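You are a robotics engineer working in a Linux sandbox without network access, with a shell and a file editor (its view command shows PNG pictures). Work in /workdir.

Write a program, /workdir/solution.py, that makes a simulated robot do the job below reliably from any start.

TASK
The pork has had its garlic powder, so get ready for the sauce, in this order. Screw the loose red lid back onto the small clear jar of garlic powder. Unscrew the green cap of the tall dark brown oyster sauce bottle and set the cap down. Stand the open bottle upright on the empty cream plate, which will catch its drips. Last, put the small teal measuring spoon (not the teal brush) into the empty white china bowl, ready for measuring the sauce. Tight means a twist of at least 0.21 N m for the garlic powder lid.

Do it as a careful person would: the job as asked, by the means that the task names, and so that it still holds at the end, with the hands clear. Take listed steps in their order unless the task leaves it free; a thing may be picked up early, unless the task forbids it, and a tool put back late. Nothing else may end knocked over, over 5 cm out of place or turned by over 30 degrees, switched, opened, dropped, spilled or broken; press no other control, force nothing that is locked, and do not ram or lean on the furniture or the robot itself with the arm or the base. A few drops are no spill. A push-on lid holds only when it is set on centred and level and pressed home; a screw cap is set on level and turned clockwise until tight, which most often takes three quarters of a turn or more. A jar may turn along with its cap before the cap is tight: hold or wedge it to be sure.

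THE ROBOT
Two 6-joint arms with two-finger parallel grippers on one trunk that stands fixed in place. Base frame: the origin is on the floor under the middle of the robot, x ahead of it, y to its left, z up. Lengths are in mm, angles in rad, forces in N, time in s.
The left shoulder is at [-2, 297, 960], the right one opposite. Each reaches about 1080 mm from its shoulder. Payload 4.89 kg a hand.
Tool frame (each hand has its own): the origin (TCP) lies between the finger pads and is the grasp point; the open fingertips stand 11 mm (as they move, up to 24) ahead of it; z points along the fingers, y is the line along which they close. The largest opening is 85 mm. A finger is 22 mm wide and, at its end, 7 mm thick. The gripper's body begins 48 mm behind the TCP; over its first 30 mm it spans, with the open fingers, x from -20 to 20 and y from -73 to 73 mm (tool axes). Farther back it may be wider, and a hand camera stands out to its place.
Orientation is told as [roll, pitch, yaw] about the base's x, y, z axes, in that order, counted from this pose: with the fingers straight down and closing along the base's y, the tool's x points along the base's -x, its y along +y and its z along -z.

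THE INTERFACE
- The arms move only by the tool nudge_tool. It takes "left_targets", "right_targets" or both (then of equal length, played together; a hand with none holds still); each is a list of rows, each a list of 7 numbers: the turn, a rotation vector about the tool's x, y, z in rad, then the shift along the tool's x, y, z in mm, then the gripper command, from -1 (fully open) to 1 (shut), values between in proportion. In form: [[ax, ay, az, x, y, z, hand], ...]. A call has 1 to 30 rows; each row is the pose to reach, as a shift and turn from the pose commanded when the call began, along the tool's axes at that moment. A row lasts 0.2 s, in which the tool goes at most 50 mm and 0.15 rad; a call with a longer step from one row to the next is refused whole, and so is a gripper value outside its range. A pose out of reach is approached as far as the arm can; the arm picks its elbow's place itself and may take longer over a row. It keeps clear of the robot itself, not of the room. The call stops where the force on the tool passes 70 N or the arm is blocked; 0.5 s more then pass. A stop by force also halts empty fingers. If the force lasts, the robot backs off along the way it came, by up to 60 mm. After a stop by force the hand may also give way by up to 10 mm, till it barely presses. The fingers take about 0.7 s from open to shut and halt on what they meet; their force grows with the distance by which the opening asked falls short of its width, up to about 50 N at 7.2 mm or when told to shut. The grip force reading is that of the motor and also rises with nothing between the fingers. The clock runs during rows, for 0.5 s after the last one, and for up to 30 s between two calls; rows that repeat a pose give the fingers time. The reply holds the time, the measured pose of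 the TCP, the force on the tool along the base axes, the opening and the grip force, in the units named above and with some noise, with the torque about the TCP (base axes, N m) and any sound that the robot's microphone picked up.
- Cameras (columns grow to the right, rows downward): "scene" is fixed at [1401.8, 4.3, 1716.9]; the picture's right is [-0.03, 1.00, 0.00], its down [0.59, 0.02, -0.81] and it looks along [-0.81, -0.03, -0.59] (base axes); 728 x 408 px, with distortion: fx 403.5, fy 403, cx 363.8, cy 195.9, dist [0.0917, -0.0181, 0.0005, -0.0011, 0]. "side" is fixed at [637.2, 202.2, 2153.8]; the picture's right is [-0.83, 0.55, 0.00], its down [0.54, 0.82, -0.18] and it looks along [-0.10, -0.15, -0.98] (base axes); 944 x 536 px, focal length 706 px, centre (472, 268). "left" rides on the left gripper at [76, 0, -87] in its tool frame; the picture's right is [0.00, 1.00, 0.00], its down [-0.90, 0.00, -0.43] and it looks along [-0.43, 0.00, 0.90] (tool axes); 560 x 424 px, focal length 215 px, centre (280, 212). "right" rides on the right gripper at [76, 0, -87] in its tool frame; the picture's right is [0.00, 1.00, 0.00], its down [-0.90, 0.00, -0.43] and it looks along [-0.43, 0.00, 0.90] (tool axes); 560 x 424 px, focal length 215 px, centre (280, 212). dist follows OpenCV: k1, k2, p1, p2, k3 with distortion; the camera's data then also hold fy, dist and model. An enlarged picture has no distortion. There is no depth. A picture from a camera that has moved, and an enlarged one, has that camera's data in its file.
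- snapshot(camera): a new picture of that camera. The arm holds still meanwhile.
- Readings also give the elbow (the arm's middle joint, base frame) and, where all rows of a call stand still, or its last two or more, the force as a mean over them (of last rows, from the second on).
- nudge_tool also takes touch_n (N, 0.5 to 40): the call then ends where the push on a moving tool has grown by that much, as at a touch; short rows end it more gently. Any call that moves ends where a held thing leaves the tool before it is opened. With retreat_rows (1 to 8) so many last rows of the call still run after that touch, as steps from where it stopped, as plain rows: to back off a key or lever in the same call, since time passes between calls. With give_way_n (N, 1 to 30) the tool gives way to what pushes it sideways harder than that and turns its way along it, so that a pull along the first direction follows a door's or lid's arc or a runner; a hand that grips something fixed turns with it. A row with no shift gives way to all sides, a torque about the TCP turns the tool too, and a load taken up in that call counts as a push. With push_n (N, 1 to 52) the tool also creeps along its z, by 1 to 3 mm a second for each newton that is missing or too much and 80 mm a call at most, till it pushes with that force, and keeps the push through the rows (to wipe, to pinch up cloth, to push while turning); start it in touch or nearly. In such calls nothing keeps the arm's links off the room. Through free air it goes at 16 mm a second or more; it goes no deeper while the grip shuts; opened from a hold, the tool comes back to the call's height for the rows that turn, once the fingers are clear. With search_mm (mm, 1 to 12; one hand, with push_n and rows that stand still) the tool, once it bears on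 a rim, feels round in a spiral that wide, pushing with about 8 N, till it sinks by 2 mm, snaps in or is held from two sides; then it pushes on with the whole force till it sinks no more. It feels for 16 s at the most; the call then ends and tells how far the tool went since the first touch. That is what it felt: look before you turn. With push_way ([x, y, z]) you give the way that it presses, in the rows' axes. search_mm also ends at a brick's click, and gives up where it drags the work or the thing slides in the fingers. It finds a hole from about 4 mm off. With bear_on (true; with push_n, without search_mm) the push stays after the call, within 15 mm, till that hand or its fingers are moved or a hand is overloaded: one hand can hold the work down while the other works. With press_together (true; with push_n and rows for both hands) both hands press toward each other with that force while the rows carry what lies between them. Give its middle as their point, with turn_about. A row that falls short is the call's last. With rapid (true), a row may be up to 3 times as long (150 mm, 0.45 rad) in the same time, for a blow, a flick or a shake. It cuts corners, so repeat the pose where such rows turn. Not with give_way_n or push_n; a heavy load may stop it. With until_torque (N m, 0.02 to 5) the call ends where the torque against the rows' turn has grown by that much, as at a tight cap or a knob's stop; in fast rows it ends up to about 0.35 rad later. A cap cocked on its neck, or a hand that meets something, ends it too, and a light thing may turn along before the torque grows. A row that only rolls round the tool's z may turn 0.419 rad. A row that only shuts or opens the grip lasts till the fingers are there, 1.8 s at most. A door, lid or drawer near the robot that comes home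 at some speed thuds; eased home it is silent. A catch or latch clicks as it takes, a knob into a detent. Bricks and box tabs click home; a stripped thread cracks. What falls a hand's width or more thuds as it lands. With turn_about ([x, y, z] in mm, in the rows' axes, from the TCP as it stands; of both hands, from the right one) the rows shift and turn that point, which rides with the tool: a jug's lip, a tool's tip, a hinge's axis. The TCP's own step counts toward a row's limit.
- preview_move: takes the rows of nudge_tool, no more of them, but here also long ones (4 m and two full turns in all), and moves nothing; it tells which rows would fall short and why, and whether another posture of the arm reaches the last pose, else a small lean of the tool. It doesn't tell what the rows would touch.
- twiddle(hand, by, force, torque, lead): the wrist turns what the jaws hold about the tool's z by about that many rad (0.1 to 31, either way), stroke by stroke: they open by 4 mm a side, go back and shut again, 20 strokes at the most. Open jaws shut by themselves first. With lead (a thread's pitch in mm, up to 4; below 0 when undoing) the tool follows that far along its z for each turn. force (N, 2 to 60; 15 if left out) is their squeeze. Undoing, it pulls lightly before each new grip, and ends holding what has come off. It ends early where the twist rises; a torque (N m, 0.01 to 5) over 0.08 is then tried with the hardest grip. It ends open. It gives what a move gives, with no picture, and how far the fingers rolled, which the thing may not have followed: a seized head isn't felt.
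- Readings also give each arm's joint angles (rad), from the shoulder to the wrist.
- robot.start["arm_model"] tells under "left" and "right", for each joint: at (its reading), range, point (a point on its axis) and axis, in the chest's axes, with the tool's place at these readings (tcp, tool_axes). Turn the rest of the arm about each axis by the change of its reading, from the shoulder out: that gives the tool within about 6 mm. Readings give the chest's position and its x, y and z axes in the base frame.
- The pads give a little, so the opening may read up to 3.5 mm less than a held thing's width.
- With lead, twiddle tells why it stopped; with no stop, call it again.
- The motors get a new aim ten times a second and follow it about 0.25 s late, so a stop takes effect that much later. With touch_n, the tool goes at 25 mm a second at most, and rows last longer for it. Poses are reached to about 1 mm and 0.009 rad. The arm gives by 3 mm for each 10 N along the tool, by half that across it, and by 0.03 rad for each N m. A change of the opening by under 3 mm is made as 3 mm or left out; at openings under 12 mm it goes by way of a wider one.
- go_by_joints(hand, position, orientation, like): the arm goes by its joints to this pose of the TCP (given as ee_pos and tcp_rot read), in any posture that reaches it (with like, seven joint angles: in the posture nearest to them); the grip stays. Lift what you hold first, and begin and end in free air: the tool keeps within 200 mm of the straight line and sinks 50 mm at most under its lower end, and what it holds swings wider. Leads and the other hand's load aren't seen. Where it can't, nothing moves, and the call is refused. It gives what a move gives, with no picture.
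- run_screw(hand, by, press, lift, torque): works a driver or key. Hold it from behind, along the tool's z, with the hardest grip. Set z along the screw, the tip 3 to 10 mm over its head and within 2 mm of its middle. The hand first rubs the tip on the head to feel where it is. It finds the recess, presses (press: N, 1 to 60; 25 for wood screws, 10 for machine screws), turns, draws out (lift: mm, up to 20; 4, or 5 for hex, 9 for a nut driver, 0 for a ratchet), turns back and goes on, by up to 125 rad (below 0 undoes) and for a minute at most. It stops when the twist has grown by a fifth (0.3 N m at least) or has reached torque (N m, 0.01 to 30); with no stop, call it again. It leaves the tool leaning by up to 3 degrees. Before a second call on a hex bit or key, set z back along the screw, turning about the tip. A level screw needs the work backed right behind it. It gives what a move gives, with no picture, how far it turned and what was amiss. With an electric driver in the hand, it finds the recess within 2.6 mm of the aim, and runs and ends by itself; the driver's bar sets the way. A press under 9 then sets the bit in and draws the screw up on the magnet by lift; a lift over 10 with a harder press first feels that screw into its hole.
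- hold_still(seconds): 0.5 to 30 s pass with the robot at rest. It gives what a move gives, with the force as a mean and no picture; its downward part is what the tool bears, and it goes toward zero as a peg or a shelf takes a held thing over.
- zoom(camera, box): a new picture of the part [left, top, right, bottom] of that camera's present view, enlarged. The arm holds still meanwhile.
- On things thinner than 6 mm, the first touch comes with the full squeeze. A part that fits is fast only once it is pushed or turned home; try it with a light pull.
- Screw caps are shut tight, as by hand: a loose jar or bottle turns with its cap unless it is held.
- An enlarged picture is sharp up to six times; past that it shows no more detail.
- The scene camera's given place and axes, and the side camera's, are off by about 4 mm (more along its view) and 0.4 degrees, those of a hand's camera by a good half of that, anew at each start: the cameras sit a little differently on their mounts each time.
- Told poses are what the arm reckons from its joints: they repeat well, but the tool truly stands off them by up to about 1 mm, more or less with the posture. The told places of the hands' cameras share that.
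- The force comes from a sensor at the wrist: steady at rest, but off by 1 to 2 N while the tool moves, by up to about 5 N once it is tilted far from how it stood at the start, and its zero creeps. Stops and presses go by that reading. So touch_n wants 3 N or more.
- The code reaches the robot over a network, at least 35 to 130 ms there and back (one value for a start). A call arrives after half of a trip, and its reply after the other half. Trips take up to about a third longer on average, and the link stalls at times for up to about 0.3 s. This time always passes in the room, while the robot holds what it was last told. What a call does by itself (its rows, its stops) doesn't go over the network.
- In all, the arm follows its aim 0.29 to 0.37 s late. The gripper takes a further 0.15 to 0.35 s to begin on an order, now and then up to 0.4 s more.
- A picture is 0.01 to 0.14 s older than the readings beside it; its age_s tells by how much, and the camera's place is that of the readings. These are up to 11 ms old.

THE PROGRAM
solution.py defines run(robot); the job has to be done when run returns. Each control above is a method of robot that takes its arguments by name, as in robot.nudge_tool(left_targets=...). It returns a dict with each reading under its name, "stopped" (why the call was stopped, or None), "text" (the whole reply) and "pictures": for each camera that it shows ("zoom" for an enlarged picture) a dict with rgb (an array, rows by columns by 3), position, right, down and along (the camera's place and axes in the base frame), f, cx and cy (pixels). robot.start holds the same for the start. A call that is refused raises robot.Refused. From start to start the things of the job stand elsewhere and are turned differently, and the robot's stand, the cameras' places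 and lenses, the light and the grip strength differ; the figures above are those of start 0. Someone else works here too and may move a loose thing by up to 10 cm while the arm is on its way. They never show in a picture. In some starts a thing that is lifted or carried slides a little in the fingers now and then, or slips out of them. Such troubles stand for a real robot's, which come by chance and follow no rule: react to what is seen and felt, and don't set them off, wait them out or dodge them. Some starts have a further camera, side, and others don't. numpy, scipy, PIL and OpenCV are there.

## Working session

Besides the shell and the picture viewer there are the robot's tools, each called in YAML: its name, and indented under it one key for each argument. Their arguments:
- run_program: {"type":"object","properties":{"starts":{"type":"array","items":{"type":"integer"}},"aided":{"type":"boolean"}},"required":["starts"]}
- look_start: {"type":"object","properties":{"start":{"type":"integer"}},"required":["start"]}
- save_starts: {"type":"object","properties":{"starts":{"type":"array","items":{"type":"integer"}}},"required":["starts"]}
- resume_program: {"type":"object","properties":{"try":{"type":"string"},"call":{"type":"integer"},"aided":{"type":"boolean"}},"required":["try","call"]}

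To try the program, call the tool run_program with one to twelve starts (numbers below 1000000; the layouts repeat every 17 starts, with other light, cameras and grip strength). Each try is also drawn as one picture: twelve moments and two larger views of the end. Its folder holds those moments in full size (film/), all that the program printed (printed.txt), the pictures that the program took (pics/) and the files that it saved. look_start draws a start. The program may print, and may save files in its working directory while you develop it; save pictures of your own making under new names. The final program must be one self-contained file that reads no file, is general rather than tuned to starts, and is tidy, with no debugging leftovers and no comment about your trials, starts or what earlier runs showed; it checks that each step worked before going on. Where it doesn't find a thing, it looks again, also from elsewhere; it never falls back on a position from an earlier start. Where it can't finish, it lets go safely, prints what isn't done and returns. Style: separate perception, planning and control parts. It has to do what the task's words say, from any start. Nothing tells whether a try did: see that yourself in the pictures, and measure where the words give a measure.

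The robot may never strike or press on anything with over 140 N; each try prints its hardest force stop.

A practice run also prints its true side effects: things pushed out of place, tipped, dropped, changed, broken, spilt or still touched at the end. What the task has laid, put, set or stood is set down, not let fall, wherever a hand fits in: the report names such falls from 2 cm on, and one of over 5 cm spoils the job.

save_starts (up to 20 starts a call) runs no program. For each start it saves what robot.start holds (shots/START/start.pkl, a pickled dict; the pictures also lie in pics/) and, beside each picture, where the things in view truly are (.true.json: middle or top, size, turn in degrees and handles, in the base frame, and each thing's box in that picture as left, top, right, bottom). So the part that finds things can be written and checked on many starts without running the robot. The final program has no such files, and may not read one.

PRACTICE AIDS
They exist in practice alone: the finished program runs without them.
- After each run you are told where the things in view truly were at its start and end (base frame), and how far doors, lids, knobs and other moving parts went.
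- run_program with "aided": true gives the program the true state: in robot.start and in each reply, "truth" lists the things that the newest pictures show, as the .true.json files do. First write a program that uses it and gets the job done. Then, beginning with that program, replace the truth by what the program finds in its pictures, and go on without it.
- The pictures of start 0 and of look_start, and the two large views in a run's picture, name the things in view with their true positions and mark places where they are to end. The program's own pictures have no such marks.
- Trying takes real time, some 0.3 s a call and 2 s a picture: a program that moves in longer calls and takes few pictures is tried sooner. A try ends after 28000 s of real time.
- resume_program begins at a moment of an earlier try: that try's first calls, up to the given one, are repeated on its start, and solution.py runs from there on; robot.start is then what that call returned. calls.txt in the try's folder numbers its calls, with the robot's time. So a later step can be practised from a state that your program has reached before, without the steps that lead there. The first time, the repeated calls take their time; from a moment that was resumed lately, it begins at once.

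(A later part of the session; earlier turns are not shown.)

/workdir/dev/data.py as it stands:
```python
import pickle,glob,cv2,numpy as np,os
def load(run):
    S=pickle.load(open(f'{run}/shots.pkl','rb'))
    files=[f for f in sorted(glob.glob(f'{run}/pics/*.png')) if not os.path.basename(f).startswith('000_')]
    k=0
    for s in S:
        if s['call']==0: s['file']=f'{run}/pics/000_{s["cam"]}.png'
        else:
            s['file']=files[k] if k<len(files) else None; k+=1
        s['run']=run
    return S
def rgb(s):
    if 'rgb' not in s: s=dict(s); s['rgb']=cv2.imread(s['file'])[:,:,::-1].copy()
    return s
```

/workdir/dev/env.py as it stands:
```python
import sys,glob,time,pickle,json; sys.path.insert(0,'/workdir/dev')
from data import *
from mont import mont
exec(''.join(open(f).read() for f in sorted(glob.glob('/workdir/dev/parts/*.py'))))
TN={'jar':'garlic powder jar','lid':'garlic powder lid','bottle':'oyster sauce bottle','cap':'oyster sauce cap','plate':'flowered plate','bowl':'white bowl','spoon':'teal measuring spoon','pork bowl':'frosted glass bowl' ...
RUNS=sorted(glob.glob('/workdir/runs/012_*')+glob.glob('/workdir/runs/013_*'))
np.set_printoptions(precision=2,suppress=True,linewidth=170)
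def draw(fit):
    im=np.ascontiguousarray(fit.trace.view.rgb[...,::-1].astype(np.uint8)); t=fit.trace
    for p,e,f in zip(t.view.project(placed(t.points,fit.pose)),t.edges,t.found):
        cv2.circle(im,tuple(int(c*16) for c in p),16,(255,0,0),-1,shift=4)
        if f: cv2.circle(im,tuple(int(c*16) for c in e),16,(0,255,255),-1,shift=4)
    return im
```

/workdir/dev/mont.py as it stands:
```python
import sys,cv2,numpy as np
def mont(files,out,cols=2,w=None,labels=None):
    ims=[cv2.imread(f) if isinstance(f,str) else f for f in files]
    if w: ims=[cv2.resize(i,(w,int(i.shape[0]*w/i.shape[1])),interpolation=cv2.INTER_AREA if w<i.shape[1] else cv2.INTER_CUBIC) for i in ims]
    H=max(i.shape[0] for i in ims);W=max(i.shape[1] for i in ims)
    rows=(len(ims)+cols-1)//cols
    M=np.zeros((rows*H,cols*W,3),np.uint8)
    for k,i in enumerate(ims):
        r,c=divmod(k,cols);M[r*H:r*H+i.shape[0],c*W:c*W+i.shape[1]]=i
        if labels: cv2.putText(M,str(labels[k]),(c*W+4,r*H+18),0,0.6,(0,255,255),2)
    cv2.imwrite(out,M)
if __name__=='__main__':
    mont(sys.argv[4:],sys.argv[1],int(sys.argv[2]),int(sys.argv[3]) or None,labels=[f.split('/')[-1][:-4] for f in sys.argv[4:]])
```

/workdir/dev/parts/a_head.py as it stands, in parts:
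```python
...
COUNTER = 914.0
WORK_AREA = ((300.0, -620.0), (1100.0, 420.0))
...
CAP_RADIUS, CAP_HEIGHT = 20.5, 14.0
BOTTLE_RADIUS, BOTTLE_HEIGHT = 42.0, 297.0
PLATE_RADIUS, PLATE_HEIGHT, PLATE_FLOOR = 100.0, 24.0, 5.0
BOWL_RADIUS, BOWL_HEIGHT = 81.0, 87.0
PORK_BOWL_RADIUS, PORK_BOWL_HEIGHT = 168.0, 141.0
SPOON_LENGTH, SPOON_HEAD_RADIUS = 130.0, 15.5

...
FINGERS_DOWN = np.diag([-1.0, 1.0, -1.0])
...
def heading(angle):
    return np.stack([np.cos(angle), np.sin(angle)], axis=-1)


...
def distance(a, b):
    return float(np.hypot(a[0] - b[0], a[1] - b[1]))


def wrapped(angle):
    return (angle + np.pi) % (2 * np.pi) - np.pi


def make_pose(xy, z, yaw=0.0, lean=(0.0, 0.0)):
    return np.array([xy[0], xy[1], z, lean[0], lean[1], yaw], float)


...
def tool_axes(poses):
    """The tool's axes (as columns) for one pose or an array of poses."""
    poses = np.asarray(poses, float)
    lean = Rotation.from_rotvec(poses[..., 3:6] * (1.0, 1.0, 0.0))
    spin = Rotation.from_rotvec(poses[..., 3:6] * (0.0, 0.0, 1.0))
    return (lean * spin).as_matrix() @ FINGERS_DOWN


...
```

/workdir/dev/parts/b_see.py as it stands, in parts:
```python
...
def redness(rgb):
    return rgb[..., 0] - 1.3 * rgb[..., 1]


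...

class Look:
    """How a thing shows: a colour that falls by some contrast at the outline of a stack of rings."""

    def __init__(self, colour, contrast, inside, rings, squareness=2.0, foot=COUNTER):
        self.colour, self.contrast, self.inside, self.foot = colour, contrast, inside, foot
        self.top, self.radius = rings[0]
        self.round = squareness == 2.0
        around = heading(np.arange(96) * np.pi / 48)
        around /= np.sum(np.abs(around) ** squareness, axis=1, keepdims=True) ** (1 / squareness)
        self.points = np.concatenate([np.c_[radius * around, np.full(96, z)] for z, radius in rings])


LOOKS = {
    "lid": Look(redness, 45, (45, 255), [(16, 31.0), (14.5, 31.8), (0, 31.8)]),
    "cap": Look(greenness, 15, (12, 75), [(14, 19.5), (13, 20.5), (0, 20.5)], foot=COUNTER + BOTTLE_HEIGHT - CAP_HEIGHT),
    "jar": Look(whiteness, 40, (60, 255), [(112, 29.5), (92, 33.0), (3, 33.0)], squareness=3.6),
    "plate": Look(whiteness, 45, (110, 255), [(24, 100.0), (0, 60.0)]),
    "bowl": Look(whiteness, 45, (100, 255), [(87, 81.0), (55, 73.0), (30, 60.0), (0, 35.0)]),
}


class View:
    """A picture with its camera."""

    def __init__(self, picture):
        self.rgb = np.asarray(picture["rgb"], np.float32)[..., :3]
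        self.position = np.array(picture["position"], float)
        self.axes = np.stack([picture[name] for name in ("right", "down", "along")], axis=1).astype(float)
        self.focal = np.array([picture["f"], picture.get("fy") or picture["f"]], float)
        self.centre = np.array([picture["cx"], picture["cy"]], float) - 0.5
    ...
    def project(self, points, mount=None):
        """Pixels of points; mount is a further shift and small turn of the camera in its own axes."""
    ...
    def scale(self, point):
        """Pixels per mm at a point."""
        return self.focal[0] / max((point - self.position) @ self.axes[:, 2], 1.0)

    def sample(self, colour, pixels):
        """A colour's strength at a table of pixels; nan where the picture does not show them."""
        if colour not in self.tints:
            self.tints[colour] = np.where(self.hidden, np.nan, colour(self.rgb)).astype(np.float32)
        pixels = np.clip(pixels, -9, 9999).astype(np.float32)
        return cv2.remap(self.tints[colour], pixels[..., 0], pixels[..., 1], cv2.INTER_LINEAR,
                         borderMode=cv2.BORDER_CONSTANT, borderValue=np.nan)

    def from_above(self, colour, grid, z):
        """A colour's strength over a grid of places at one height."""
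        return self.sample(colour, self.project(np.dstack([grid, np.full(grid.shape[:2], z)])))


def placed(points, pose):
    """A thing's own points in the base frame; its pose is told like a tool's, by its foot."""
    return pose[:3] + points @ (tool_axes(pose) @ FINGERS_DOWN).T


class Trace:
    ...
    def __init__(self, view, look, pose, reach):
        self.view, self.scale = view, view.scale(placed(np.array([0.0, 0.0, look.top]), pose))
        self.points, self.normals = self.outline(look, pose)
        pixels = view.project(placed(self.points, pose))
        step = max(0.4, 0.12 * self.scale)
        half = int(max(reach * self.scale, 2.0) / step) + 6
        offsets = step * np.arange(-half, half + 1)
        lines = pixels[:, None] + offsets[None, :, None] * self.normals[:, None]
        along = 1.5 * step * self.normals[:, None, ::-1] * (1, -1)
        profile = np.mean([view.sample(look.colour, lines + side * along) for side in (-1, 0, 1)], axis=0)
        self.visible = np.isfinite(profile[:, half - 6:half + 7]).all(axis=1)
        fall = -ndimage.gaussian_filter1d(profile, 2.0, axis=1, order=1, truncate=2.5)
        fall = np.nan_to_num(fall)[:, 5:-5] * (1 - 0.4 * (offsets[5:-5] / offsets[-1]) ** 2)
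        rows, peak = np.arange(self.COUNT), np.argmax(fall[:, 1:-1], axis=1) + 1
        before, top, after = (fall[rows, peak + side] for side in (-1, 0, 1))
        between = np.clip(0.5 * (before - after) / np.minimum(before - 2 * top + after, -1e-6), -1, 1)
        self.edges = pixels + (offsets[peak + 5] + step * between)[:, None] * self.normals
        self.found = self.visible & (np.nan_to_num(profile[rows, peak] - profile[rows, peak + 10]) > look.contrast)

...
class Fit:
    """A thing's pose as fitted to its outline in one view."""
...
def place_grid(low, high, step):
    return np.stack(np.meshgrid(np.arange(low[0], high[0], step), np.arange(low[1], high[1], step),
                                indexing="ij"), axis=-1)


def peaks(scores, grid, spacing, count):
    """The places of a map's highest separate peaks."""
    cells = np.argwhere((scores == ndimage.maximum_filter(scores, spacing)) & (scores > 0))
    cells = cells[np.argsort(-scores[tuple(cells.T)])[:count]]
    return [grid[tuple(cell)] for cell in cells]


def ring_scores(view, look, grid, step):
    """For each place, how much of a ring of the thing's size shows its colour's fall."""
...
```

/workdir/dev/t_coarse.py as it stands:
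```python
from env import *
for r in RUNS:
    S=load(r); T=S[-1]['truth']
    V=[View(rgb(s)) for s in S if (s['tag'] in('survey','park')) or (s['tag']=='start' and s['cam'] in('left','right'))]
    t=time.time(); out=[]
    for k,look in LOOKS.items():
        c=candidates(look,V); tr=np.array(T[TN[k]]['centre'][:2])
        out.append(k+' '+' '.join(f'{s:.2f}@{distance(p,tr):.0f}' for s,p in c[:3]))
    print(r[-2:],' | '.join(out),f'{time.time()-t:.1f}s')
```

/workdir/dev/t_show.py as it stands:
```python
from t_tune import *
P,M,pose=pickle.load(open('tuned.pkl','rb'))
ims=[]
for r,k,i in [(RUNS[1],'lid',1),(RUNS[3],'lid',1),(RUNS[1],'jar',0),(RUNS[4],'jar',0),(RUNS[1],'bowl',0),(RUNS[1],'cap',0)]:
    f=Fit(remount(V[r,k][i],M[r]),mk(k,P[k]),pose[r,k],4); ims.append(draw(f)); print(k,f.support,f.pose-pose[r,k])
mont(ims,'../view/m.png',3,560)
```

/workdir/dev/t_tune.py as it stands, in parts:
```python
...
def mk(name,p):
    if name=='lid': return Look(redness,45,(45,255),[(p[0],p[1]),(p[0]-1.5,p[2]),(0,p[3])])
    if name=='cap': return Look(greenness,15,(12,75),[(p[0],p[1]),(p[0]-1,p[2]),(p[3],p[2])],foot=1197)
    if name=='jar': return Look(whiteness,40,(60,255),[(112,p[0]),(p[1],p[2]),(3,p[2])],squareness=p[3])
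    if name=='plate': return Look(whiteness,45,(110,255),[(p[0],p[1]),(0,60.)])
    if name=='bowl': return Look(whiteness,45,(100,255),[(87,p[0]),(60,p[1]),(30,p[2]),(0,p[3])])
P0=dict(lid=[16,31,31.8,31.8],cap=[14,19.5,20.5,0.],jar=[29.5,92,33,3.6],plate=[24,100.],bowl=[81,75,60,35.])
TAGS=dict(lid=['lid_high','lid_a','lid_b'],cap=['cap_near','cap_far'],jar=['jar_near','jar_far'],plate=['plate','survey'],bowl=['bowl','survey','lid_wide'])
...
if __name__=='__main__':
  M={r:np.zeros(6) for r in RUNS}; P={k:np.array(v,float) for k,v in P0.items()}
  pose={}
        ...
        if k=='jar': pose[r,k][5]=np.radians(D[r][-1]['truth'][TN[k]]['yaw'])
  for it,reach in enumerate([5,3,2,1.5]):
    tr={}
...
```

View /workdir/view/m.png

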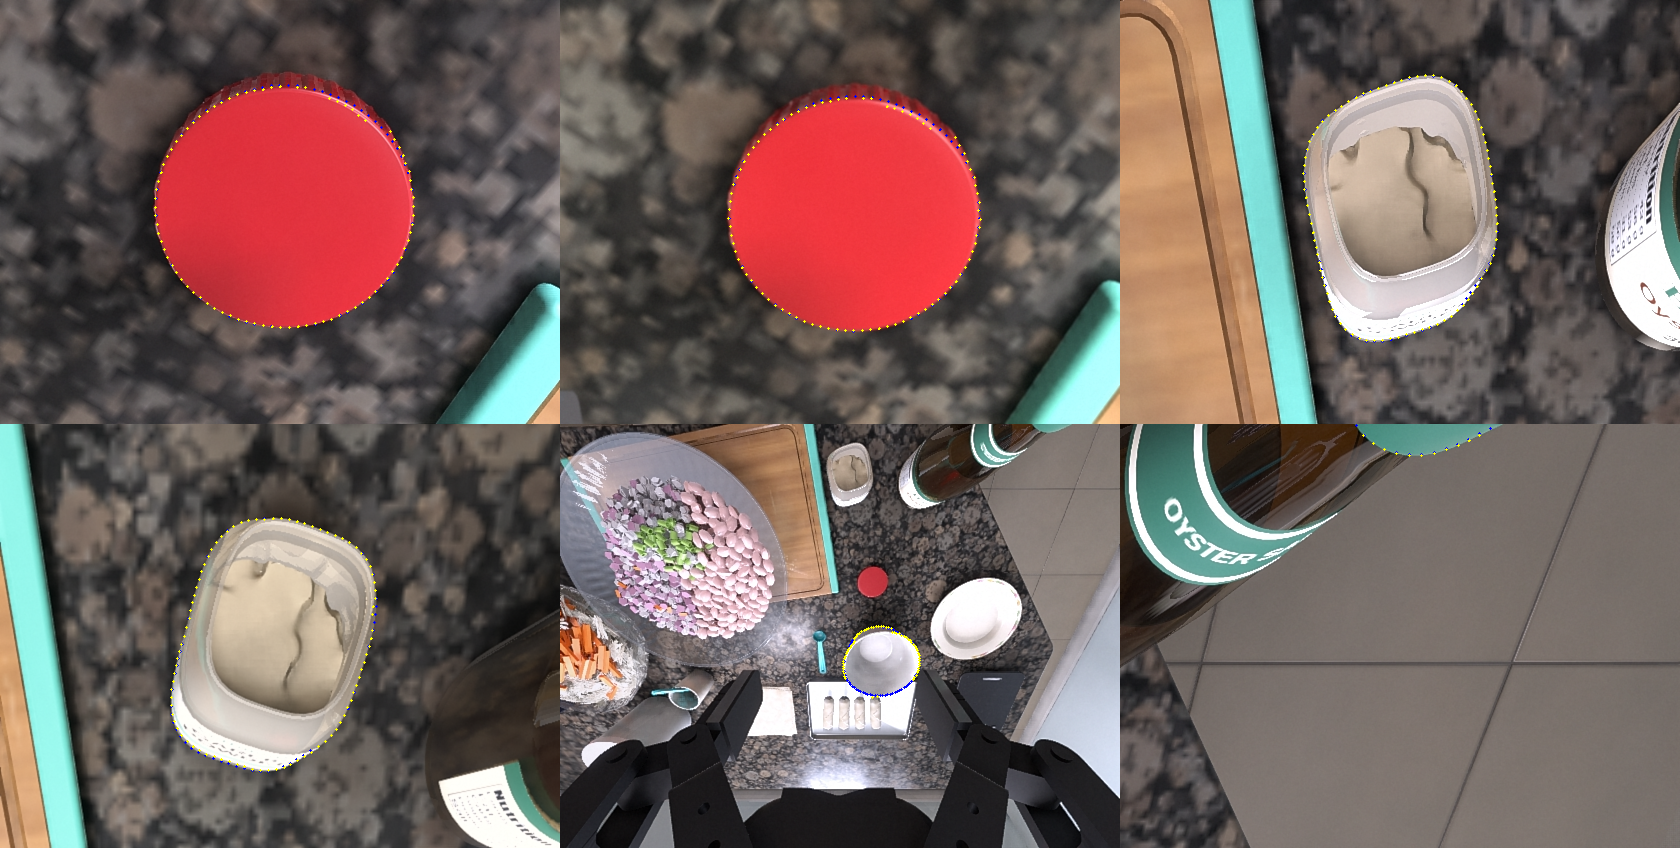

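```bash
cd /workdir/dev; python3 - <<'E'
p='parts/b_see.py'; s=open(p).read()
s=s.replace("return rgb[..., 0] - 1.3 * rgb[..., 1]","return 255 * (rgb[..., 0] - rgb[..., 1]) / (rgb[..., 0] + rgb[..., 1] + 20)")
s=s.replace('Look(redness, 45, (45, 255)','Look(redness, 35, (80, 255)')
open(p,'w').write(s)
s=open('t_tune.py').read()
s=s.replace("Look(redness,45,(45,255),[(p[0],p[1]),(p[0]-1.5,p[2]),(0,p[3])])","Look(redness,35,(80,255),[(16,p[1]),(p[0],p[2]),(0,p[3])])")
s=s.replace("Look(greenness,15,(12,75),[(p[0],p[1]),(p[0]-1,p[2]),(p[3],p[2])],foot=1197)","Look(greenness,15,(12,75),[(14,p[1]),(p[0],p[2]),(p[3],p[2])],foot=1197)")
s=s.replace("P0=dict(lid=[16,31,31.8,31.8],cap=[14,19.5,20.5,0.],jar=[29.5,92,33,3.6],plate=[24,100.],bowl=[81,75,60,35.])","P0=dict(lid=[14.5,31,32,32],cap=[13,19.5,20.4,0.],jar=[26.5,83.5,33,3.17],plate=[20,100.3],bowl=[82,75,68,42.])")
s=s.replace("enumerate([5,3,2,1.5])","enumerate([5,3,2])").replace("M={r:np.zeros(6) for r in RUNS};","M=pickle.load(open('tuned.pkl','rb'))[1];")
open('t_tune.py','w').write(s)
s=open('t_show.py').read()
s=s.replace("(RUNS[1],'jar',0),(RUNS[4],'jar',0),(RUNS[1],'bowl',0),(RUNS[1],'cap',0)","(RUNS[1],'jar',1),(RUNS[4],'jar',1),(RUNS[1],'bowl',2),(RUNS[1],'cap',1)")
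open('t_show.py','w').write(s)
E
python3 t_tune.py; python3 t_show.py
```

```text
0 {'lid': array([15.05, 31.  , 32.42, 32.35]), 'cap': array([13.56, 20.07, 20.34,  0.3 ]), 'jar': array([26.11, 83.6 , 32.99,  3.17]), 'plate': array([ 19.97, 100.22]), 'bowl': array([81.95, 74.77, 68.15, 42.37])}
1 {'lid': array([14.82, 31.  , 32.47, 32.46]), 'cap': array([13.25, 19.94, 20.41,  0.26]), 'jar': array([26.04, 83.36, 33.02,  3.17]), 'plate': array([ 19.57, 100.32]), 'bowl': array([81.85, 75.06, 68.25, 42.22])}
2 {'lid': array([14.82, 31.  , 32.47, 32.47]), 'cap': array([13.24, 19.94, 20.41,  0.26]), 'jar': array([26.03, 83.36, 33.01,  3.17]), 'plate': array([ 19.55, 100.32]), 'bowl': array([81.84, 75.51, 68.27, 42.23])}
17 mount [-1.06  0.59 -2.53] [ 0.25 -0.14  0.01] lid[-1.1  -0.03] cap[-0.64  0.05] jar[-0.8  -0.18] plate[-1.04 -0.17] bowl[-1.24 -0.5 ]
18 mount [0.49 0.53 3.06] [ 0.06 -0.08  0.1 ] lid[0.33 0.16] cap[-0.04 -0.11] jar[0.07 0.01] plate[0.66 0.39] bowl[-0.04 -0.47]
19 mount [1.98 1.01 1.78] [-0.01 -0.01 -0.  ] lid[-0.02  0.08] cap[-0.21 -0.03] jar[-0.13 -0.06] plate[-0.04  0.27] bowl[-0.06 -0.29]
20 mount [-2.55 -0.19 -3.34] [-0.   -0.14 -0.01] lid[-0.26 -0.85] cap[-0.19 -0.94] jar[-0.08 -0.96] plate[-0.44 -0.29] bowl[-0.52 -1.06]
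21 mount [ 1.31 -2.82  2.88] [ 0.09 -0.11  0.01] lid[0.32 0.21] cap[0.32 0.19] jar[0.18 0.38] plate[0.67 0.77] bowl[ 0.03 -0.32]
22 mount [-1.59  0.47  1.32] [-0.08  0.26 -0.23] lid[ 0.68 -0.26] cap[ 0.82 -0.12] jar[ 0.8  -0.16] plate[0.61 0.29] bowl[ 0.46 -0.48]
23 mount [ 1.47 -0.8   0.21] [0.02 0.08 0.04] lid[-0.54  0.12] cap[-0.22 -0.09] jar[-0.35  0.1 ] plate[-0.52  0.16] bowl[-0.43 -0.1 ]
24 mount [ 1.54 -0.51 -4.42] [-0.06  0.33 -0.04] lid[-0.91  0.41] cap[-0.29  0.4 ] jar[-0.99  0.27] plate[-0.78  0.21] bowl[-1.04 -0.35]
25 mount [-0.72 -0.62  2.73] [-0.08 -0.2   0.08] lid[-0.78  1.46] cap[-1.34  0.99] jar[-0.86  1.31] plate[-0.64  1.51] bowl[-0.31  1.27]
lid [(np.float64(0.74), np.float64(0.98)), (np.float64(0.79), np.float64(0.97)), (np.float64(0.77), np.float64(0.96))]
cap [(np.float64(0.33), np.float64(0.69)), (np.float64(0.36), np.float64(0.83))]
jar [(np.float64(0.3), np.float64(0.84)), (np.float64(0.22), np.float64(0.96))]
plate [(np.float64(0.38), np.float64(0.96)), (np.float64(0.39), np.float64(0.77))]
bowl [(np.float64(0.45), np.float64(0.57)), (np.float64(0.62), np.float64(0.29)), (np.float64(0.66), np.float64(0.81))]
lid 0.9888888888888889 [0.04 0.   0.   0.   0.   0.  ]
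lid 0.9555555555555556 [ 0.02 -0.08  0.    0.    0.    0.  ]
jar 0.9333333333333333 [ 0.05  0.07  0.    0.    0.   -0.  ]
jar 1.0 [-0.   -0.02  0.    0.    0.    0.  ]
bowl 0.7666666666666667 [-0.12 -0.    0.    0.    0.    0.  ]
cap 0.8555555555555555 [-0.06  0.02  0.    0.    0.    0.  ]
```

View /workdir/view/m.png

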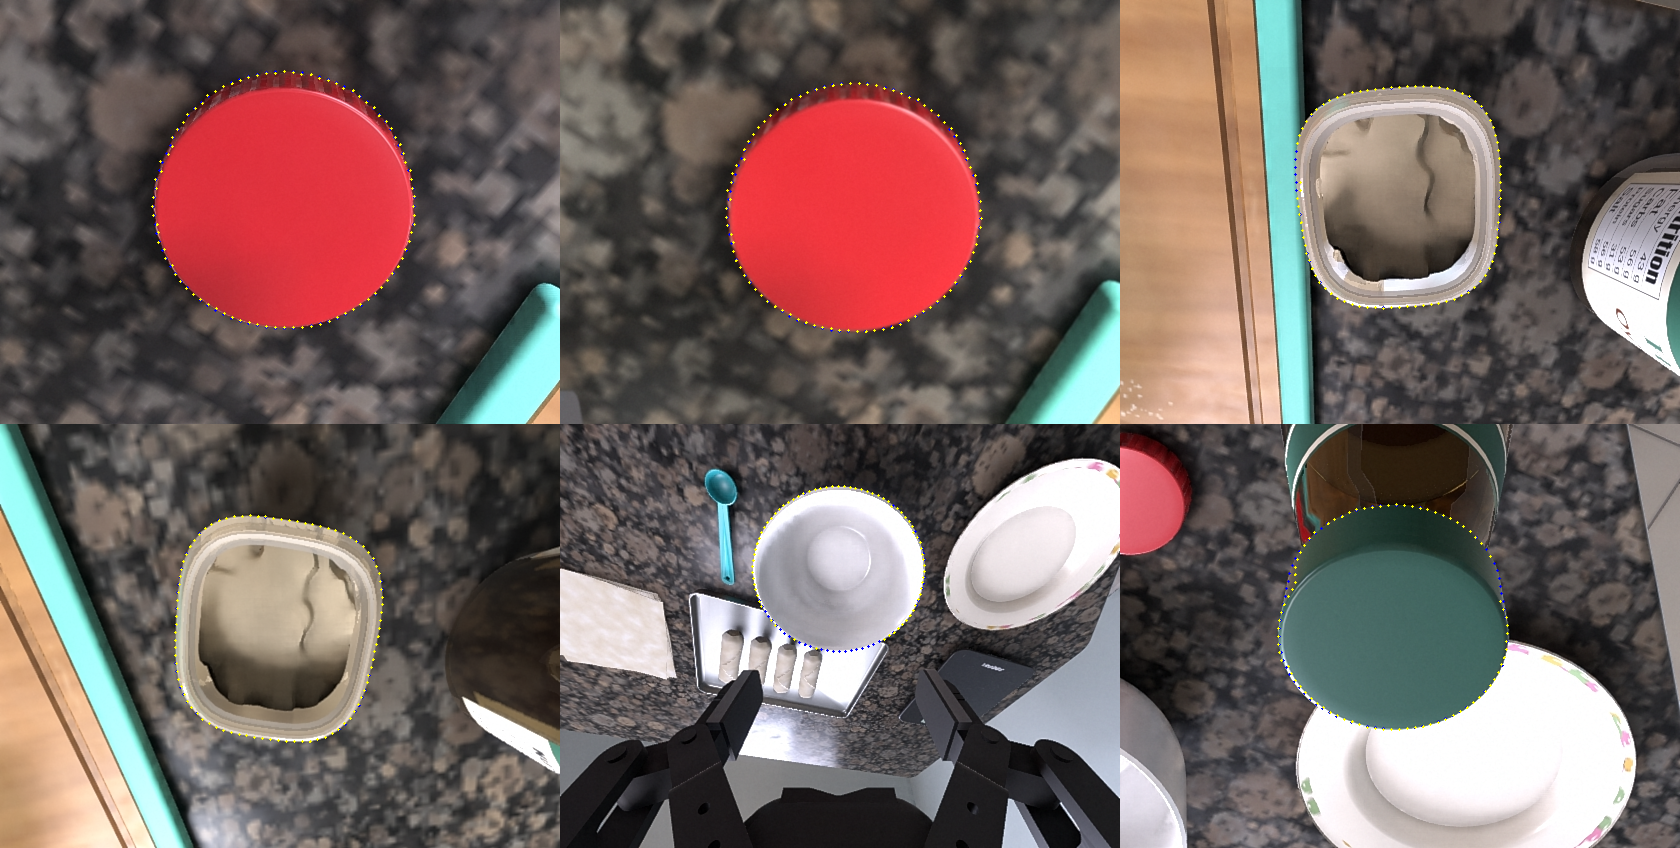

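```bash
cd /workdir/dev; python3 - <<'E'
p='parts/b_see.py'; s=open(p).read()
a=s.index('LOOKS = {'); b=s.index('class View')
s=s[:a]+'''LOOKS = {
    "lid": Look(redness, 35, (80, 255), [(16, 31.0), (14.8, 32.4), (0, 32.4)]),
    "cap": Look(greenness, 15, (12, 75), [(14, 19.9), (13.2, 20.4), (0.3, 20.4)], foot=CAP_FOOT),
    "jar": Look(whiteness, 40, (50, 256), [(83.4, 33.0), (112, 26.0), (3, 33.0)], squareness=3.17),
    "plate": Look(whiteness, 45, (110, 256), [(20, 100.3), (0, 60.0)]),
    "bowl": Look(whiteness, 35, (90, 256), [(87, 81.8), (60, 75.3), (30, 68.2), (0, 42.0)]),
}


'''+s[b:]
s=s.replace('''class Look:''','''def tealness(rgb):
    cyan = np.minimum(rgb[..., 1], rgb[..., 2])
    return np.clip(((cyan - rgb[..., 0]) / (cyan + rgb[..., 0] + 40) - 0.06) / 0.12, 0, 1)


def meatiness(rgb):
    """Marks the pink pork, the purple onion and the green scallion."""
    red, green, blue = np.moveaxis(rgb, -1, 0)
    pink = (red > 1.1 * green) & (red < 1.6 * green) & (blue > 0.93 * green) & (red > 130)
    return 1.0 * (pink | ((green > 1.1 * red) & (green > 1.4 * blue) & (green > 110)))


class Look:''')
s+='''
def spoon_probes():
    """Points on the lying spoon and just beside it; x runs from its head to its handle's end."""
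    along = np.linspace(-30, 61, 14)
    half_width, height = np.interp(along, [-34, 65], [4.5, 7.0]), np.interp(along, [-34, 65], [12.0, 3.0])
    rim = heading(np.arange(12) * np.pi / 6)

    def outline(margin, directions):
        head = np.c_[(SPOON_HEAD_RADIUS + margin) * directions + (-49.5, 0), np.full(len(directions), 12.0)]
        sides = [np.c_[along, side * (half_width + margin), height] for side in (-1, 1)]
        return np.concatenate([head, *sides, [(65 + margin, 0, 3.0)] * 2])

    return outline(-3.5, rim), outline(5.0, rim[rim[:, 0] < 0.6])


def spoon_match(view, poses):
    """For each pose, how well the view shows a teal spoon lying there."""
    on, beside = (view.sample(tealness, view.project(
        poses[:, None, :3] + np.einsum("nij,kj->nki", tool_axes(poses) @ FINGERS_DOWN, probes)))
        for probes in spoon_probes())
    return np.nan_to_num(on).mean(axis=1) - np.nan_to_num(beside).mean(axis=1)


def fit_spoon(view, guess, reach):
    """The spoon's best pose near a guess, with its match."""
    steps = np.array([(x, y, 0, 0, 0, turn / 45) for x, y, turn in itertools.product(range(-3, 4), repeat=3)])
    pose = guess
    for size in reach / 3 * np.array([1.0, 0.5, 0.25, 0.15]):
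        poses = pose + steps * max(size, 0.5)
        match = spoon_match(view, poses)
        weights = np.exp((match - match.max()) / 0.02)
        pose = weights @ poses / weights.sum()
    return float(match.max()), pose


def find_spoon(views):
    """The lying spoon's pose as (support, pose), or None."""
    step = 3.0
    grid = place_grid(*WORK_AREA, step)
    maps = [np.nan_to_num(view.from_above(tealness, grid, COUNTER + 9)) for view in views]
    yaws, scores = np.arange(48) * np.pi / 24, []
    for yaw in yaws:
        kernel = np.zeros((51, 51), np.float32)
        for sign, probes in zip((1, -1), spoon_probes()):
            cells = np.round(placed(probes, make_pose((0, 0), 0, yaw))[:, :2] / step).astype(int) + 25
            np.add.at(kernel, tuple(cells.T), sign / len(probes))
        scores.append(sum(np.maximum(cv2.filter2D(teal, -1, kernel), 0) ** 2 for teal in maps))
    grid = np.dstack([grid, yaws[np.argmax(scores, axis=0)]])
    found = []
    for x, y, yaw in peaks(np.max(scores, axis=0), grid, 15, 5):
        for turn in (0.0, np.pi):
            fits = [fit_spoon(view, make_pose((x, y), COUNTER, yaw + turn), 12.0) for view in views]
            _, pose = max(zip(views, fits), key=lambda pair: pair[1][0] ** 4 * pair[0].scale(pair[1][1][:3]))[1]
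            found.append((sum(match ** 2 for match, _ in fits if match > 0.4), pose))
    return sorted(found, key=lambda candidate: -candidate[0])


def find_pork_bowl(views):
    step = 6.0
    grid = place_grid((200, -800), (1100, 300), step)
    heaps = [cv2.morphologyEx(np.nan_to_num(view.from_above(meatiness, grid, COUNTER + 105)), cv2.MORPH_CLOSE, np.ones((5, 5))) for view in views]
    out = np.linalg.norm(place_grid((-156, -156), (157, 157), step), axis=-1)
    kernel = ((out < 118) / np.sum(out < 118) - 0.5 * ((out > 130) & (out < 156)) / np.sum((out > 130) & (out < 156))).astype(np.float32)
    scores = sum(np.maximum(cv2.filter2D(heap, -1, kernel), 0) ** 2 for heap in heaps)
    return scores.max(), peaks(scores, grid, 9, 1)[0]

'''
open(p,'w').write(s)
p='parts/a_head.py'; s=open(p).read()
s=s.replace("BOTTLE_RADIUS, BOTTLE_HEIGHT = 42.0, 297.0\n","BOTTLE_RADIUS, BOTTLE_HEIGHT = 42.0, 297.0\nCAP_FOOT = COUNTER + BOTTLE_HEIGHT - CAP_HEIGHT\n")
open(p,'w').write(s)
E
cat > t_sp.py <<'E'
from env import *
PB=Look(whiteness,12,(0,256),[(141,168.)])
for r in RUNS:
    S=load(r); T=S[-1]['truth']
    V=[View(rgb(s)) for s in S if (s['tag'] in('survey','park')) or (s['tag']=='start' and s['cam'] in('left','right'))]
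    t=time.time(); sp=T[TN['spoon']]; tr=np.array(sp['centre'][:2])
    def f(s,p): return f'{s:.2f}@{distance(p,tr):.0f},{np.degrees(wrapped(p[5]-np.radians(sp["yaw"]))):.0f}'
    c=find_spoon(V); t1=time.time()-t
    W=[View(rgb(s)) for s in S if s['tag']=='spoon_wide']; c2=find_spoon(W)
    Z=[View(rgb(s)) for s in S if s['tag']=='spoon'][0]; m,p=fit_spoon(Z,c2[0][1],10)
    s,pb=find_pork_bowl(V); pt=np.array(T[TN['pork bowl']]['centre'][:2])
    fs=[Fit(v,PB,make_pose(pb,914),20) for v in V[3:]+W]
    print(r[-2:],*[f(*x) for x in c[:3]],'| wide',*[f(*x) for x in c2[:3]],'| zoom',f(m,p),p[:2]-tr,f'{t1:.1f}s | pork {s:.2f}',pb-pt,*[f'{x.support:.2f}{x.pose[:2]-pt}' for x in fs], 'cup',round(distance(T['brush cup']['centre'],tr)))
E
python3 t_sp.py; python3 t_coarse.py
```

```text
17 1.41@375,8 1.41@329,-174 1.38@299,8 | wide 0.96@3,0 0.48@2,-178 0.33@280,78 | zoom 0.90@2,1 [0.87 1.87] 3.7s | pork 1.70 [-10.  10.] 0.67[2.53 5.69] 0.41[ 3.91 -3.9 ] 0.00[-10.  10.] cup 186
17 lid 1.41@4 | cap 2.41@1 0.16@233 0.13@283 | jar 0.28@307 0.24@271 0.23@357 | plate 3.00@1 0.14@408 0.14@602 | bowl 1.42@2 0.22@251 0.19@205 4.6s
18 lid 1.60@6 | cap 3.04@4 0.22@424 0.14@263 | jar 2.85@2 0.17@13 | plate 3.64@6 0.11@418 0.11@579 | bowl 2.04@7 0.19@209 0.19@244 4.4s
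19 lid 1.69@1 | cap 1.98@1 0.21@463 0.18@223 | jar 2.91@2 0.20@267 | plate 3.22@1 0.24@407 0.11@573 | bowl 1.78@2 0.25@216 0.20@260 3.5s
20 lid 1.45@5 | cap 3.13@1 0.14@77 0.13@459 | jar 3.49@2 0.27@295 0.12@480 | plate 3.69@0 0.22@404 0.13@595 | bowl 1.86@3 0.21@246 0.19@211 3.9s
21 lid 1.40@6 | cap 3.15@1 0.36@107 0.30@495 | jar 2.62@3 0.41@340 0.14@506 | plate 3.51@2 0.10@415 0.10@585 | bowl 1.33@4 0.24@207 0.19@247 3.9s
22 lid 1.79@2 | cap 3.71@2 0.16@103 | jar 2.85@1 0.13@258 0.12@597 | plate 3.39@1 0.11@411 0.10@607 | bowl 1.62@3 0.21@205 0.20@243 4.0s
23 lid 2.38@3 | cap 2.25@1 0.59@492 0.17@222 | jar 3.07@0 0.10@142 | plate 3.60@2 0.10@593 0.10@591 | bowl 1.67@2 0.25@259 0.25@200 3.4s
24 lid 1.92@3 | cap 1.96@7 0.13@573 | jar 2.77@4 0.46@432 0.28@365 | plate 2.64@5 0.11@533 | bowl 1.86@6 0.21@277 0.19@252 4.1s
25 lid 2.12@3 | cap 3.63@3 0.49@393 0.24@335 | jar 2.25@4 0.20@383 0.10@276 | plate 3.62@5 0.13@406 | bowl 1.88@4 0.24@260 0.20@215 4.0sTraceback (most recent call last):
  File "/workdir/dev/t_sp.py", line 13, in <module>
    print(r[-2:],*[f(*x) for x in c[:3]],'| wide',*[f(*x) for x in c2[:3]],'| zoom',f(m,p),p[:2]-tr,f'{t1:.1f}s | pork {s:.2f}',pb-pt,*[f'{x.support:.2f}{x.pose[:2]-pt}' for x in fs], 'cup',round(distance(T['brush cup']['centre'],tr)))
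                                                                                                                                                                                                             ~^^^^^^^^^^^^^
KeyError: 'brush cup'
```

```bash
cd /workdir/dev; python3 - <<'E'
p='parts/b_see.py'; s=open(p).read()
a=s.index('def spoon_probes'); b=s.index('def find_pork_bowl')
s=s[:a]+'''def spoon_probes():
    """Groups of points, each with whether it lies on the spoon; x runs from head to handle's end."""
    along = np.linspace(-28, 60, 12)
    half_width, height = np.interp(along, [-34, 65], [4.5, 7.0]), np.interp(along, [-34, 65], [12.0, 3.0])
    rim = heading(np.arange(12) * np.pi / 6)

    def head(margin, directions):
        return np.c_[(SPOON_HEAD_RADIUS + margin) * directions + (SPOON_HEAD, 0), np.full(len(directions), 12.0)]

    def handle(margin):
        return np.concatenate([np.c_[along, side * (half_width + margin), height] for side in (-1, 1)])

    return [(head(-4.0, rim), True), (handle(-3.5), True), (head(6.0, rim[rim[:, 0] < 0.6]), False),
            (handle(6.0), False), (np.array([(72.0, 0.0, 3.0), (80.0, 0.0, 3.0)]), False)]


def spoon_match(view, poses):
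    """For each pose, how well the view shows a teal spoon lying there, from 0 to 1."""
    match, axes = np.ones(len(poses)), tool_axes(poses) @ FINGERS_DOWN
    for probes, on_spoon in spoon_probes():
        points = poses[:, None, :3] + np.einsum("nij,kj->nki", axes, probes)
        teal = np.nan_to_num(view.sample(tealness, view.project(points))).mean(axis=1)
        match *= teal if on_spoon else 1 - teal
    return match


def fit_spoon(view, guess, reach):
    """The spoon's best pose near a guess, as (match, pose)."""
    steps = np.array([(x, y, 0, 0, 0, turn / 45) for x, y, turn in itertools.product(range(-3, 4), repeat=3)])
    pose = guess
    for share in (0.33, 0.16, 0.08):
        poses = pose + steps * max(reach * share, 1.0)
        match = spoon_match(view, poses)
        weights = np.exp((match - match.max()) / 0.03)
        pose = weights @ poses / weights.sum()
    return float(match.max()), pose


def spoon_candidates(views):
    """Poses in which the views show the spoon, as (support, pose), the best first."""
    head = Look(tealness, 0.5, (0.3, 2.0), [(12.0, SPOON_HEAD_RADIUS)])
    grid = place_grid(*WORK_AREA, 4.0)
    yaws, found = np.arange(72) * np.pi / 36, []
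    for xy in peaks(sum(ring_scores(view, head, grid, 4.0) ** 2 for view in views), grid, 9, 8):
        poses = np.array([make_pose(xy - SPOON_HEAD * heading(yaw), COUNTER, yaw) for yaw in yaws])
        guess = poses[np.argmax(sum(spoon_match(view, poses) for view in views))]
        fits = [(*fit_spoon(view, guess, 12.0), view.scale(guess[:3])) for view in views]
        _, pose, _ = max(fits, key=lambda fit: fit[0] ** 2 * fit[2])
        found.append((sum(match ** 2 for match, _, _ in fits), pose))
    return sorted(found, key=lambda candidate: -candidate[0])


'''+s[b:]
s=s.replace("rings, squareness=2.0, foot=COUNTER):","rings, squareness=2.0, foot=COUNTER, bleed=0.0):")
s=s.replace("        self.top, self.radius = rings[0]\n","        self.top, self.radius = rings[0]\n        self.bleed = bleed\n")
s=s.replace("(offsets[peak + 5] + step * between)","(offsets[peak + 5] + step * between - look.bleed)")
s=s.replace("[(16, 31.0), (14.8, 32.4), (0, 32.4)])","[(16, 30.8), (14.8, 32.1), (0, 32.1)], bleed=1.1)")
open(p,'w').write(s)
p='parts/a_head.py'; s=open(p).read()
s=s.replace("SPOON_LENGTH, SPOON_HEAD_RADIUS = 130.0, 15.5","SPOON_HEAD, SPOON_HEAD_RADIUS, SPOON_END = -49.5, 15.5, 65.0")
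open(p,'w').write(s)
s=open('t_sp.py').read().replace('find_spoon','spoon_candidates').replace("round(distance(T['brush cup']['centre'],tr))","round(distance(np.array(T['white bowl']['centre'][:2])+(100,-465),tr))")
open('t_sp.py','w').write(s)
E
python3 t_sp.py; python3 t_coarse.py | cut -c1-40
```

```text
17 1.37@7,-1 0.46@297,9 0.36@434,15 | wide 0.89@3,0 0.29@4,-178 0.14@283,90 | zoom 0.81@2,1 [0.99 2.06] 0.5s | pork 1.70 [-10.  10.] 0.67[2.53 5.69] 0.41[ 3.91 -3.9 ] 0.00[-10.  10.] cup 186
18 1.65@12,-0 0.73@217,6 0.49@222,178 | wide 1.00@2,-0 0.32@5,178 0.07@42,1 | zoom 1.00@2,-1 [-1.21 -1.32] 0.6s | pork 2.15 [-2. 18.] 0.67[-1.45 -0.29] 0.93[-1.25 14.68] 0.00[-2. 18.] cup 339
19 0.88@2,-0 0.76@431,-74 0.52@423,95 | wide 1.00@3,-1 0.26@3,180 0.17@322,4 | zoom 0.93@4,-0 [-2.47 -2.53] 0.5s | pork 1.91 [-4. 20.] 0.60[-1.75 -0.37] 0.78[ 3.56 -1.37] 0.00[-4. 20.] cup 209
20 1.21@5,-0 0.46@444,131 0.40@471,-55 | wide 1.00@2,-1 0.30@3,179 0.18@296,19 | zoom 1.00@2,-0 [0.26 1.65] 0.7s | pork 2.04 [-4.  6.] 0.58[1.99 7.58] 0.78[5.28 2.29] 0.00[-4.  6.] cup 202
21 1.66@4,0 0.74@458,-88 0.70@466,85 | wide 0.66@3,-0 0.14@2,-179 0.10@236,-7 | zoom 0.83@3,-0 [ 2.09 -1.57] 0.6s | pork 2.11 [4. 6.] 0.58[ 1.42 -0.67] 0.53[16.75  1.42] 0.00[4. 6.] cup 137
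22 1.93@6,-1 0.48@397,-141 0.47@400,47 | wide 1.00@1,-1 0.30@1,178 0.13@321,131 | zoom 0.93@3,-1 [-2.37  1.7 ] 0.5s | pork 2.17 [-8.  0.] 0.72[-2.11  0.66] 0.84[-1.32 -4.95] 0.00[-8.  0.] cup 208
23 1.28@2,0 0.43@394,95 0.32@2,-179 | wide 0.32@3,1 0.20@308,-167 0.17@0,-179 | zoom 0.57@3,1 [ 0.26 -3.25] 0.5s | pork 2.07 [-10.  10.] 0.73[ 0.86 -0.94] 0.88[4.54 0.79] 0.00[-10.  10.] cup 198
24 0.84@5,-0 0.35@10,-178 0.24@436,-100 | wide 0.99@2,-0 0.34@6,-177 0.18@335,169 | zoom 1.00@2,1 [-0.04 -2.27] 0.5s | pork 1.87 [-6.  0.] 0.61[-0.26  0.61] 0.76[-1.51 -6.31] 0.00[-6.  0.] cup 227
25 0.95@4,-0 0.75@424,-65 0.56@309,114 | wide 0.53@4,1 0.27@4,180 0.10@257,38 | zoom 0.75@4,0 [-0.14  4.37] 0.6s | pork 2.27 [-4.  6.] 0.74[-0.79  4.1 ] 0.72[-3.41  0.65] 0.00[-4.  6.] cup 165
17 lid 1.36@6 | cap 2.41@1 0.16@233 0.13
18 lid 2.39@3 | cap 3.04@4 0.22@424 0.14
19 lid 2.49@2 | cap 1.98@1 0.21@463 0.18
20 lid 2.73@5 | cap 3.13@1 0.14@77 0.13@
21 lid 2.06@7 | cap 3.15@1 0.36@107 0.30
22 lid 2.19@1 | cap 3.71@2 0.16@103 | ja
23 lid 1.80@3 | cap 2.25@1 0.59@492 0.17
24 lid 1.89@5 | cap 1.96@7 0.13@573 | ja
25 lid 1.81@4 | cap 3.63@3 0.49@393 0.24
```

View /workdir/view/m_spoon_wide.png

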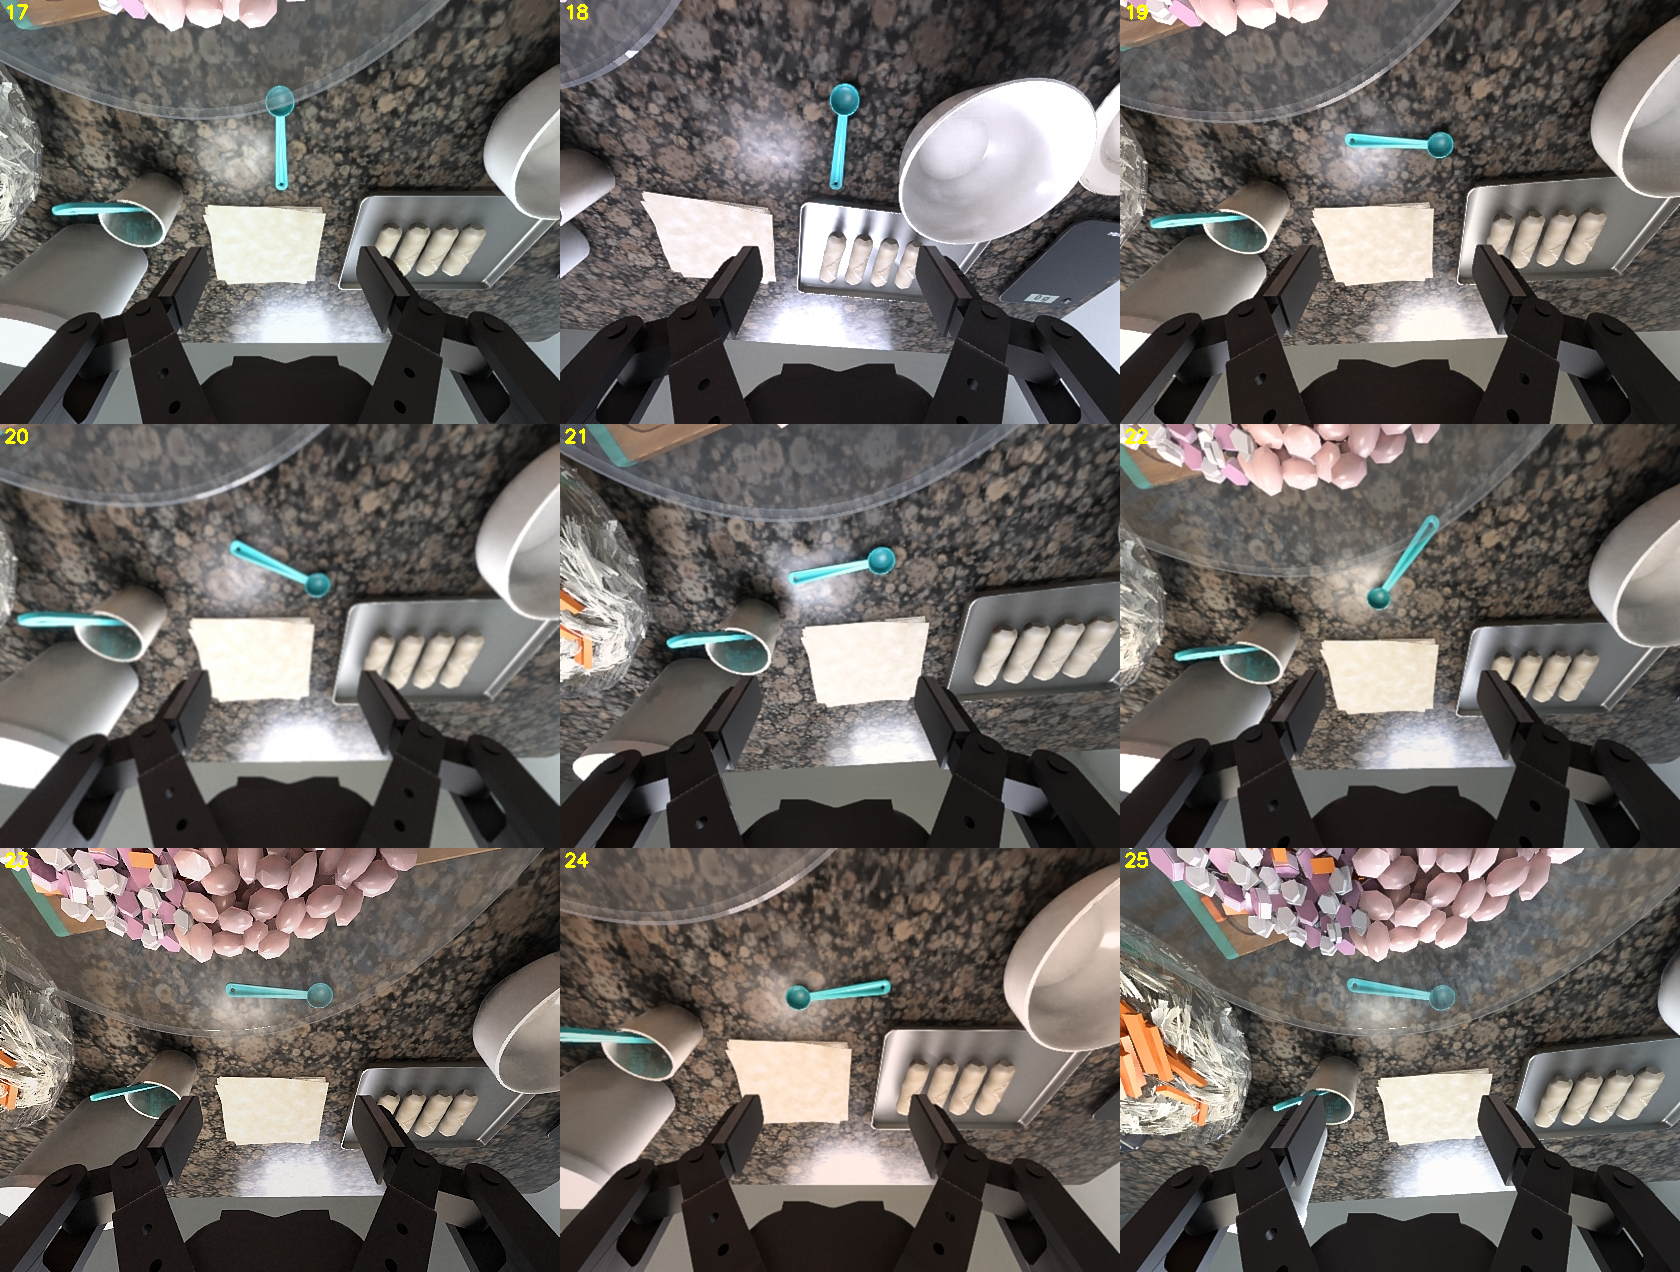

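```bash
cd /workdir/dev; python3 - <<'E'
from env import *
for n in range(17):
    T={}
    for f in glob.glob(f'../shots/{n}/pics/*.true.json'):
        d=json.load(open(f))
        for t in (d if isinstance(d,list) else d.get('things',d)): T[t['name']]=t
    b=np.array(T['white bowl']['centre'][:2]); s=T[TN['spoon']]; c=np.array(s['centre'][:2])
    print(n,'bowl',b,'spoon',c,s['yaw'],'d cup',round(distance(b+(100,-465),c)),'pork',round(distance(b+(-201,-340),c)),'white',round(distance(b,c)),'base',round(distance((60,-420),c)),'| jar',T[TN['jar']]['centre'][:2],'bot',T[TN['bottle']]['centre'][:2])
E
```

```text
0 bowl [825.  10.] spoon [ 854. -283.] 1.0 d cup 186 pork 235 white 294 base 806 | jar [485.0, -65.0] bot [469.0, 41.0]
1 bowl [775. -40.] spoon [ 788. -178.] 3.0 d cup 338 pork 294 white 139 base 767 | jar [435.0, -115.0] bot [432.0, 15.0]
2 bowl [825. -90.] spoon [ 857. -357.] -96.0 d cup 209 pork 244 white 269 base 799 | jar [517.0, -116.0] bot [544.0, -17.0]
3 bowl [825. -40.] spoon [ 875. -309.] -115.0 d cup 202 pork 261 white 274 base 823 | jar [496.0, -72.0] bot [541.0, 46.0]
4 bowl [775. -40.] spoon [ 817. -381.] -84.0 d cup 137 pork 243 white 344 base 758 | jar [441.0, -76.0] bot [467.0, 47.0]
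5 bowl [775. -40.] spoon [ 785. -318.] 142.0 d cup 208 pork 220 white 278 base 732 | jar [487.0, -66.0] bot [490.0, 51.0]
6 bowl [825.  10.] spoon [ 809. -294.] -93.0 d cup 198 pork 188 white 304 base 760 | jar [456.0, 60.0] bot [570.0, 90.0]
7 bowl [875. -40.] spoon [ 925. -284.] 96.0 d cup 227 pork 269 white 249 base 876 | jar [494.0, -41.0] bot [618.0, 68.0]
8 bowl [825. -40.] spoon [ 809. -388.] -105.0 d cup 165 pork 185 white 348 base 750 | jar [540.0, -65.0] bot [496.0, 53.0]
9 bowl [825.  10.] spoon [ 813. -224.] -84.0 d cup 257 pork 217 white 234 base 778 | jar [505.0, -6.0] bot [545.0, 97.0]
10 bowl [825. -40.] spoon [ 837. -384.] -115.0 d cup 150 pork 213 white 344 base 778 | jar [468.0, -55.0] bot [571.0, 51.0]
11 bowl [825. -40.] spoon [ 855. -370.] 27.0 d cup 152 pork 231 white 331 base 797 | jar [464.0, -44.0] bot [573.0, 66.0]
12 bowl [775.  10.] spoon [ 763. -263.] -75.0 d cup 222 pork 201 white 273 base 720 | jar [435.0, -65.0] bot [468.0, 50.0]
13 bowl [875. -40.] spoon [ 964. -324.] -97.0 d cup 181 pork 295 white 298 base 909 | jar [557.0, -65.0] bot [585.0, 51.0]
14 bowl [875. -40.] spoon [ 890. -293.] -164.0 d cup 228 pork 233 white 253 base 840 | jar [545.0, -55.0] bot [620.0, 40.0]
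15 bowl [825.  10.] spoon [ 858. -246.] -38.0 d cup 219 pork 249 white 258 base 817 | jar [485.0, -65.0] bot [539.0, 67.0]
16 bowl [825.  10.] spoon [ 805. -301.] 82.0 d cup 195 pork 183 white 312 base 754 | jar [445.0, 9.0] bot [570.0, 90.0]
```

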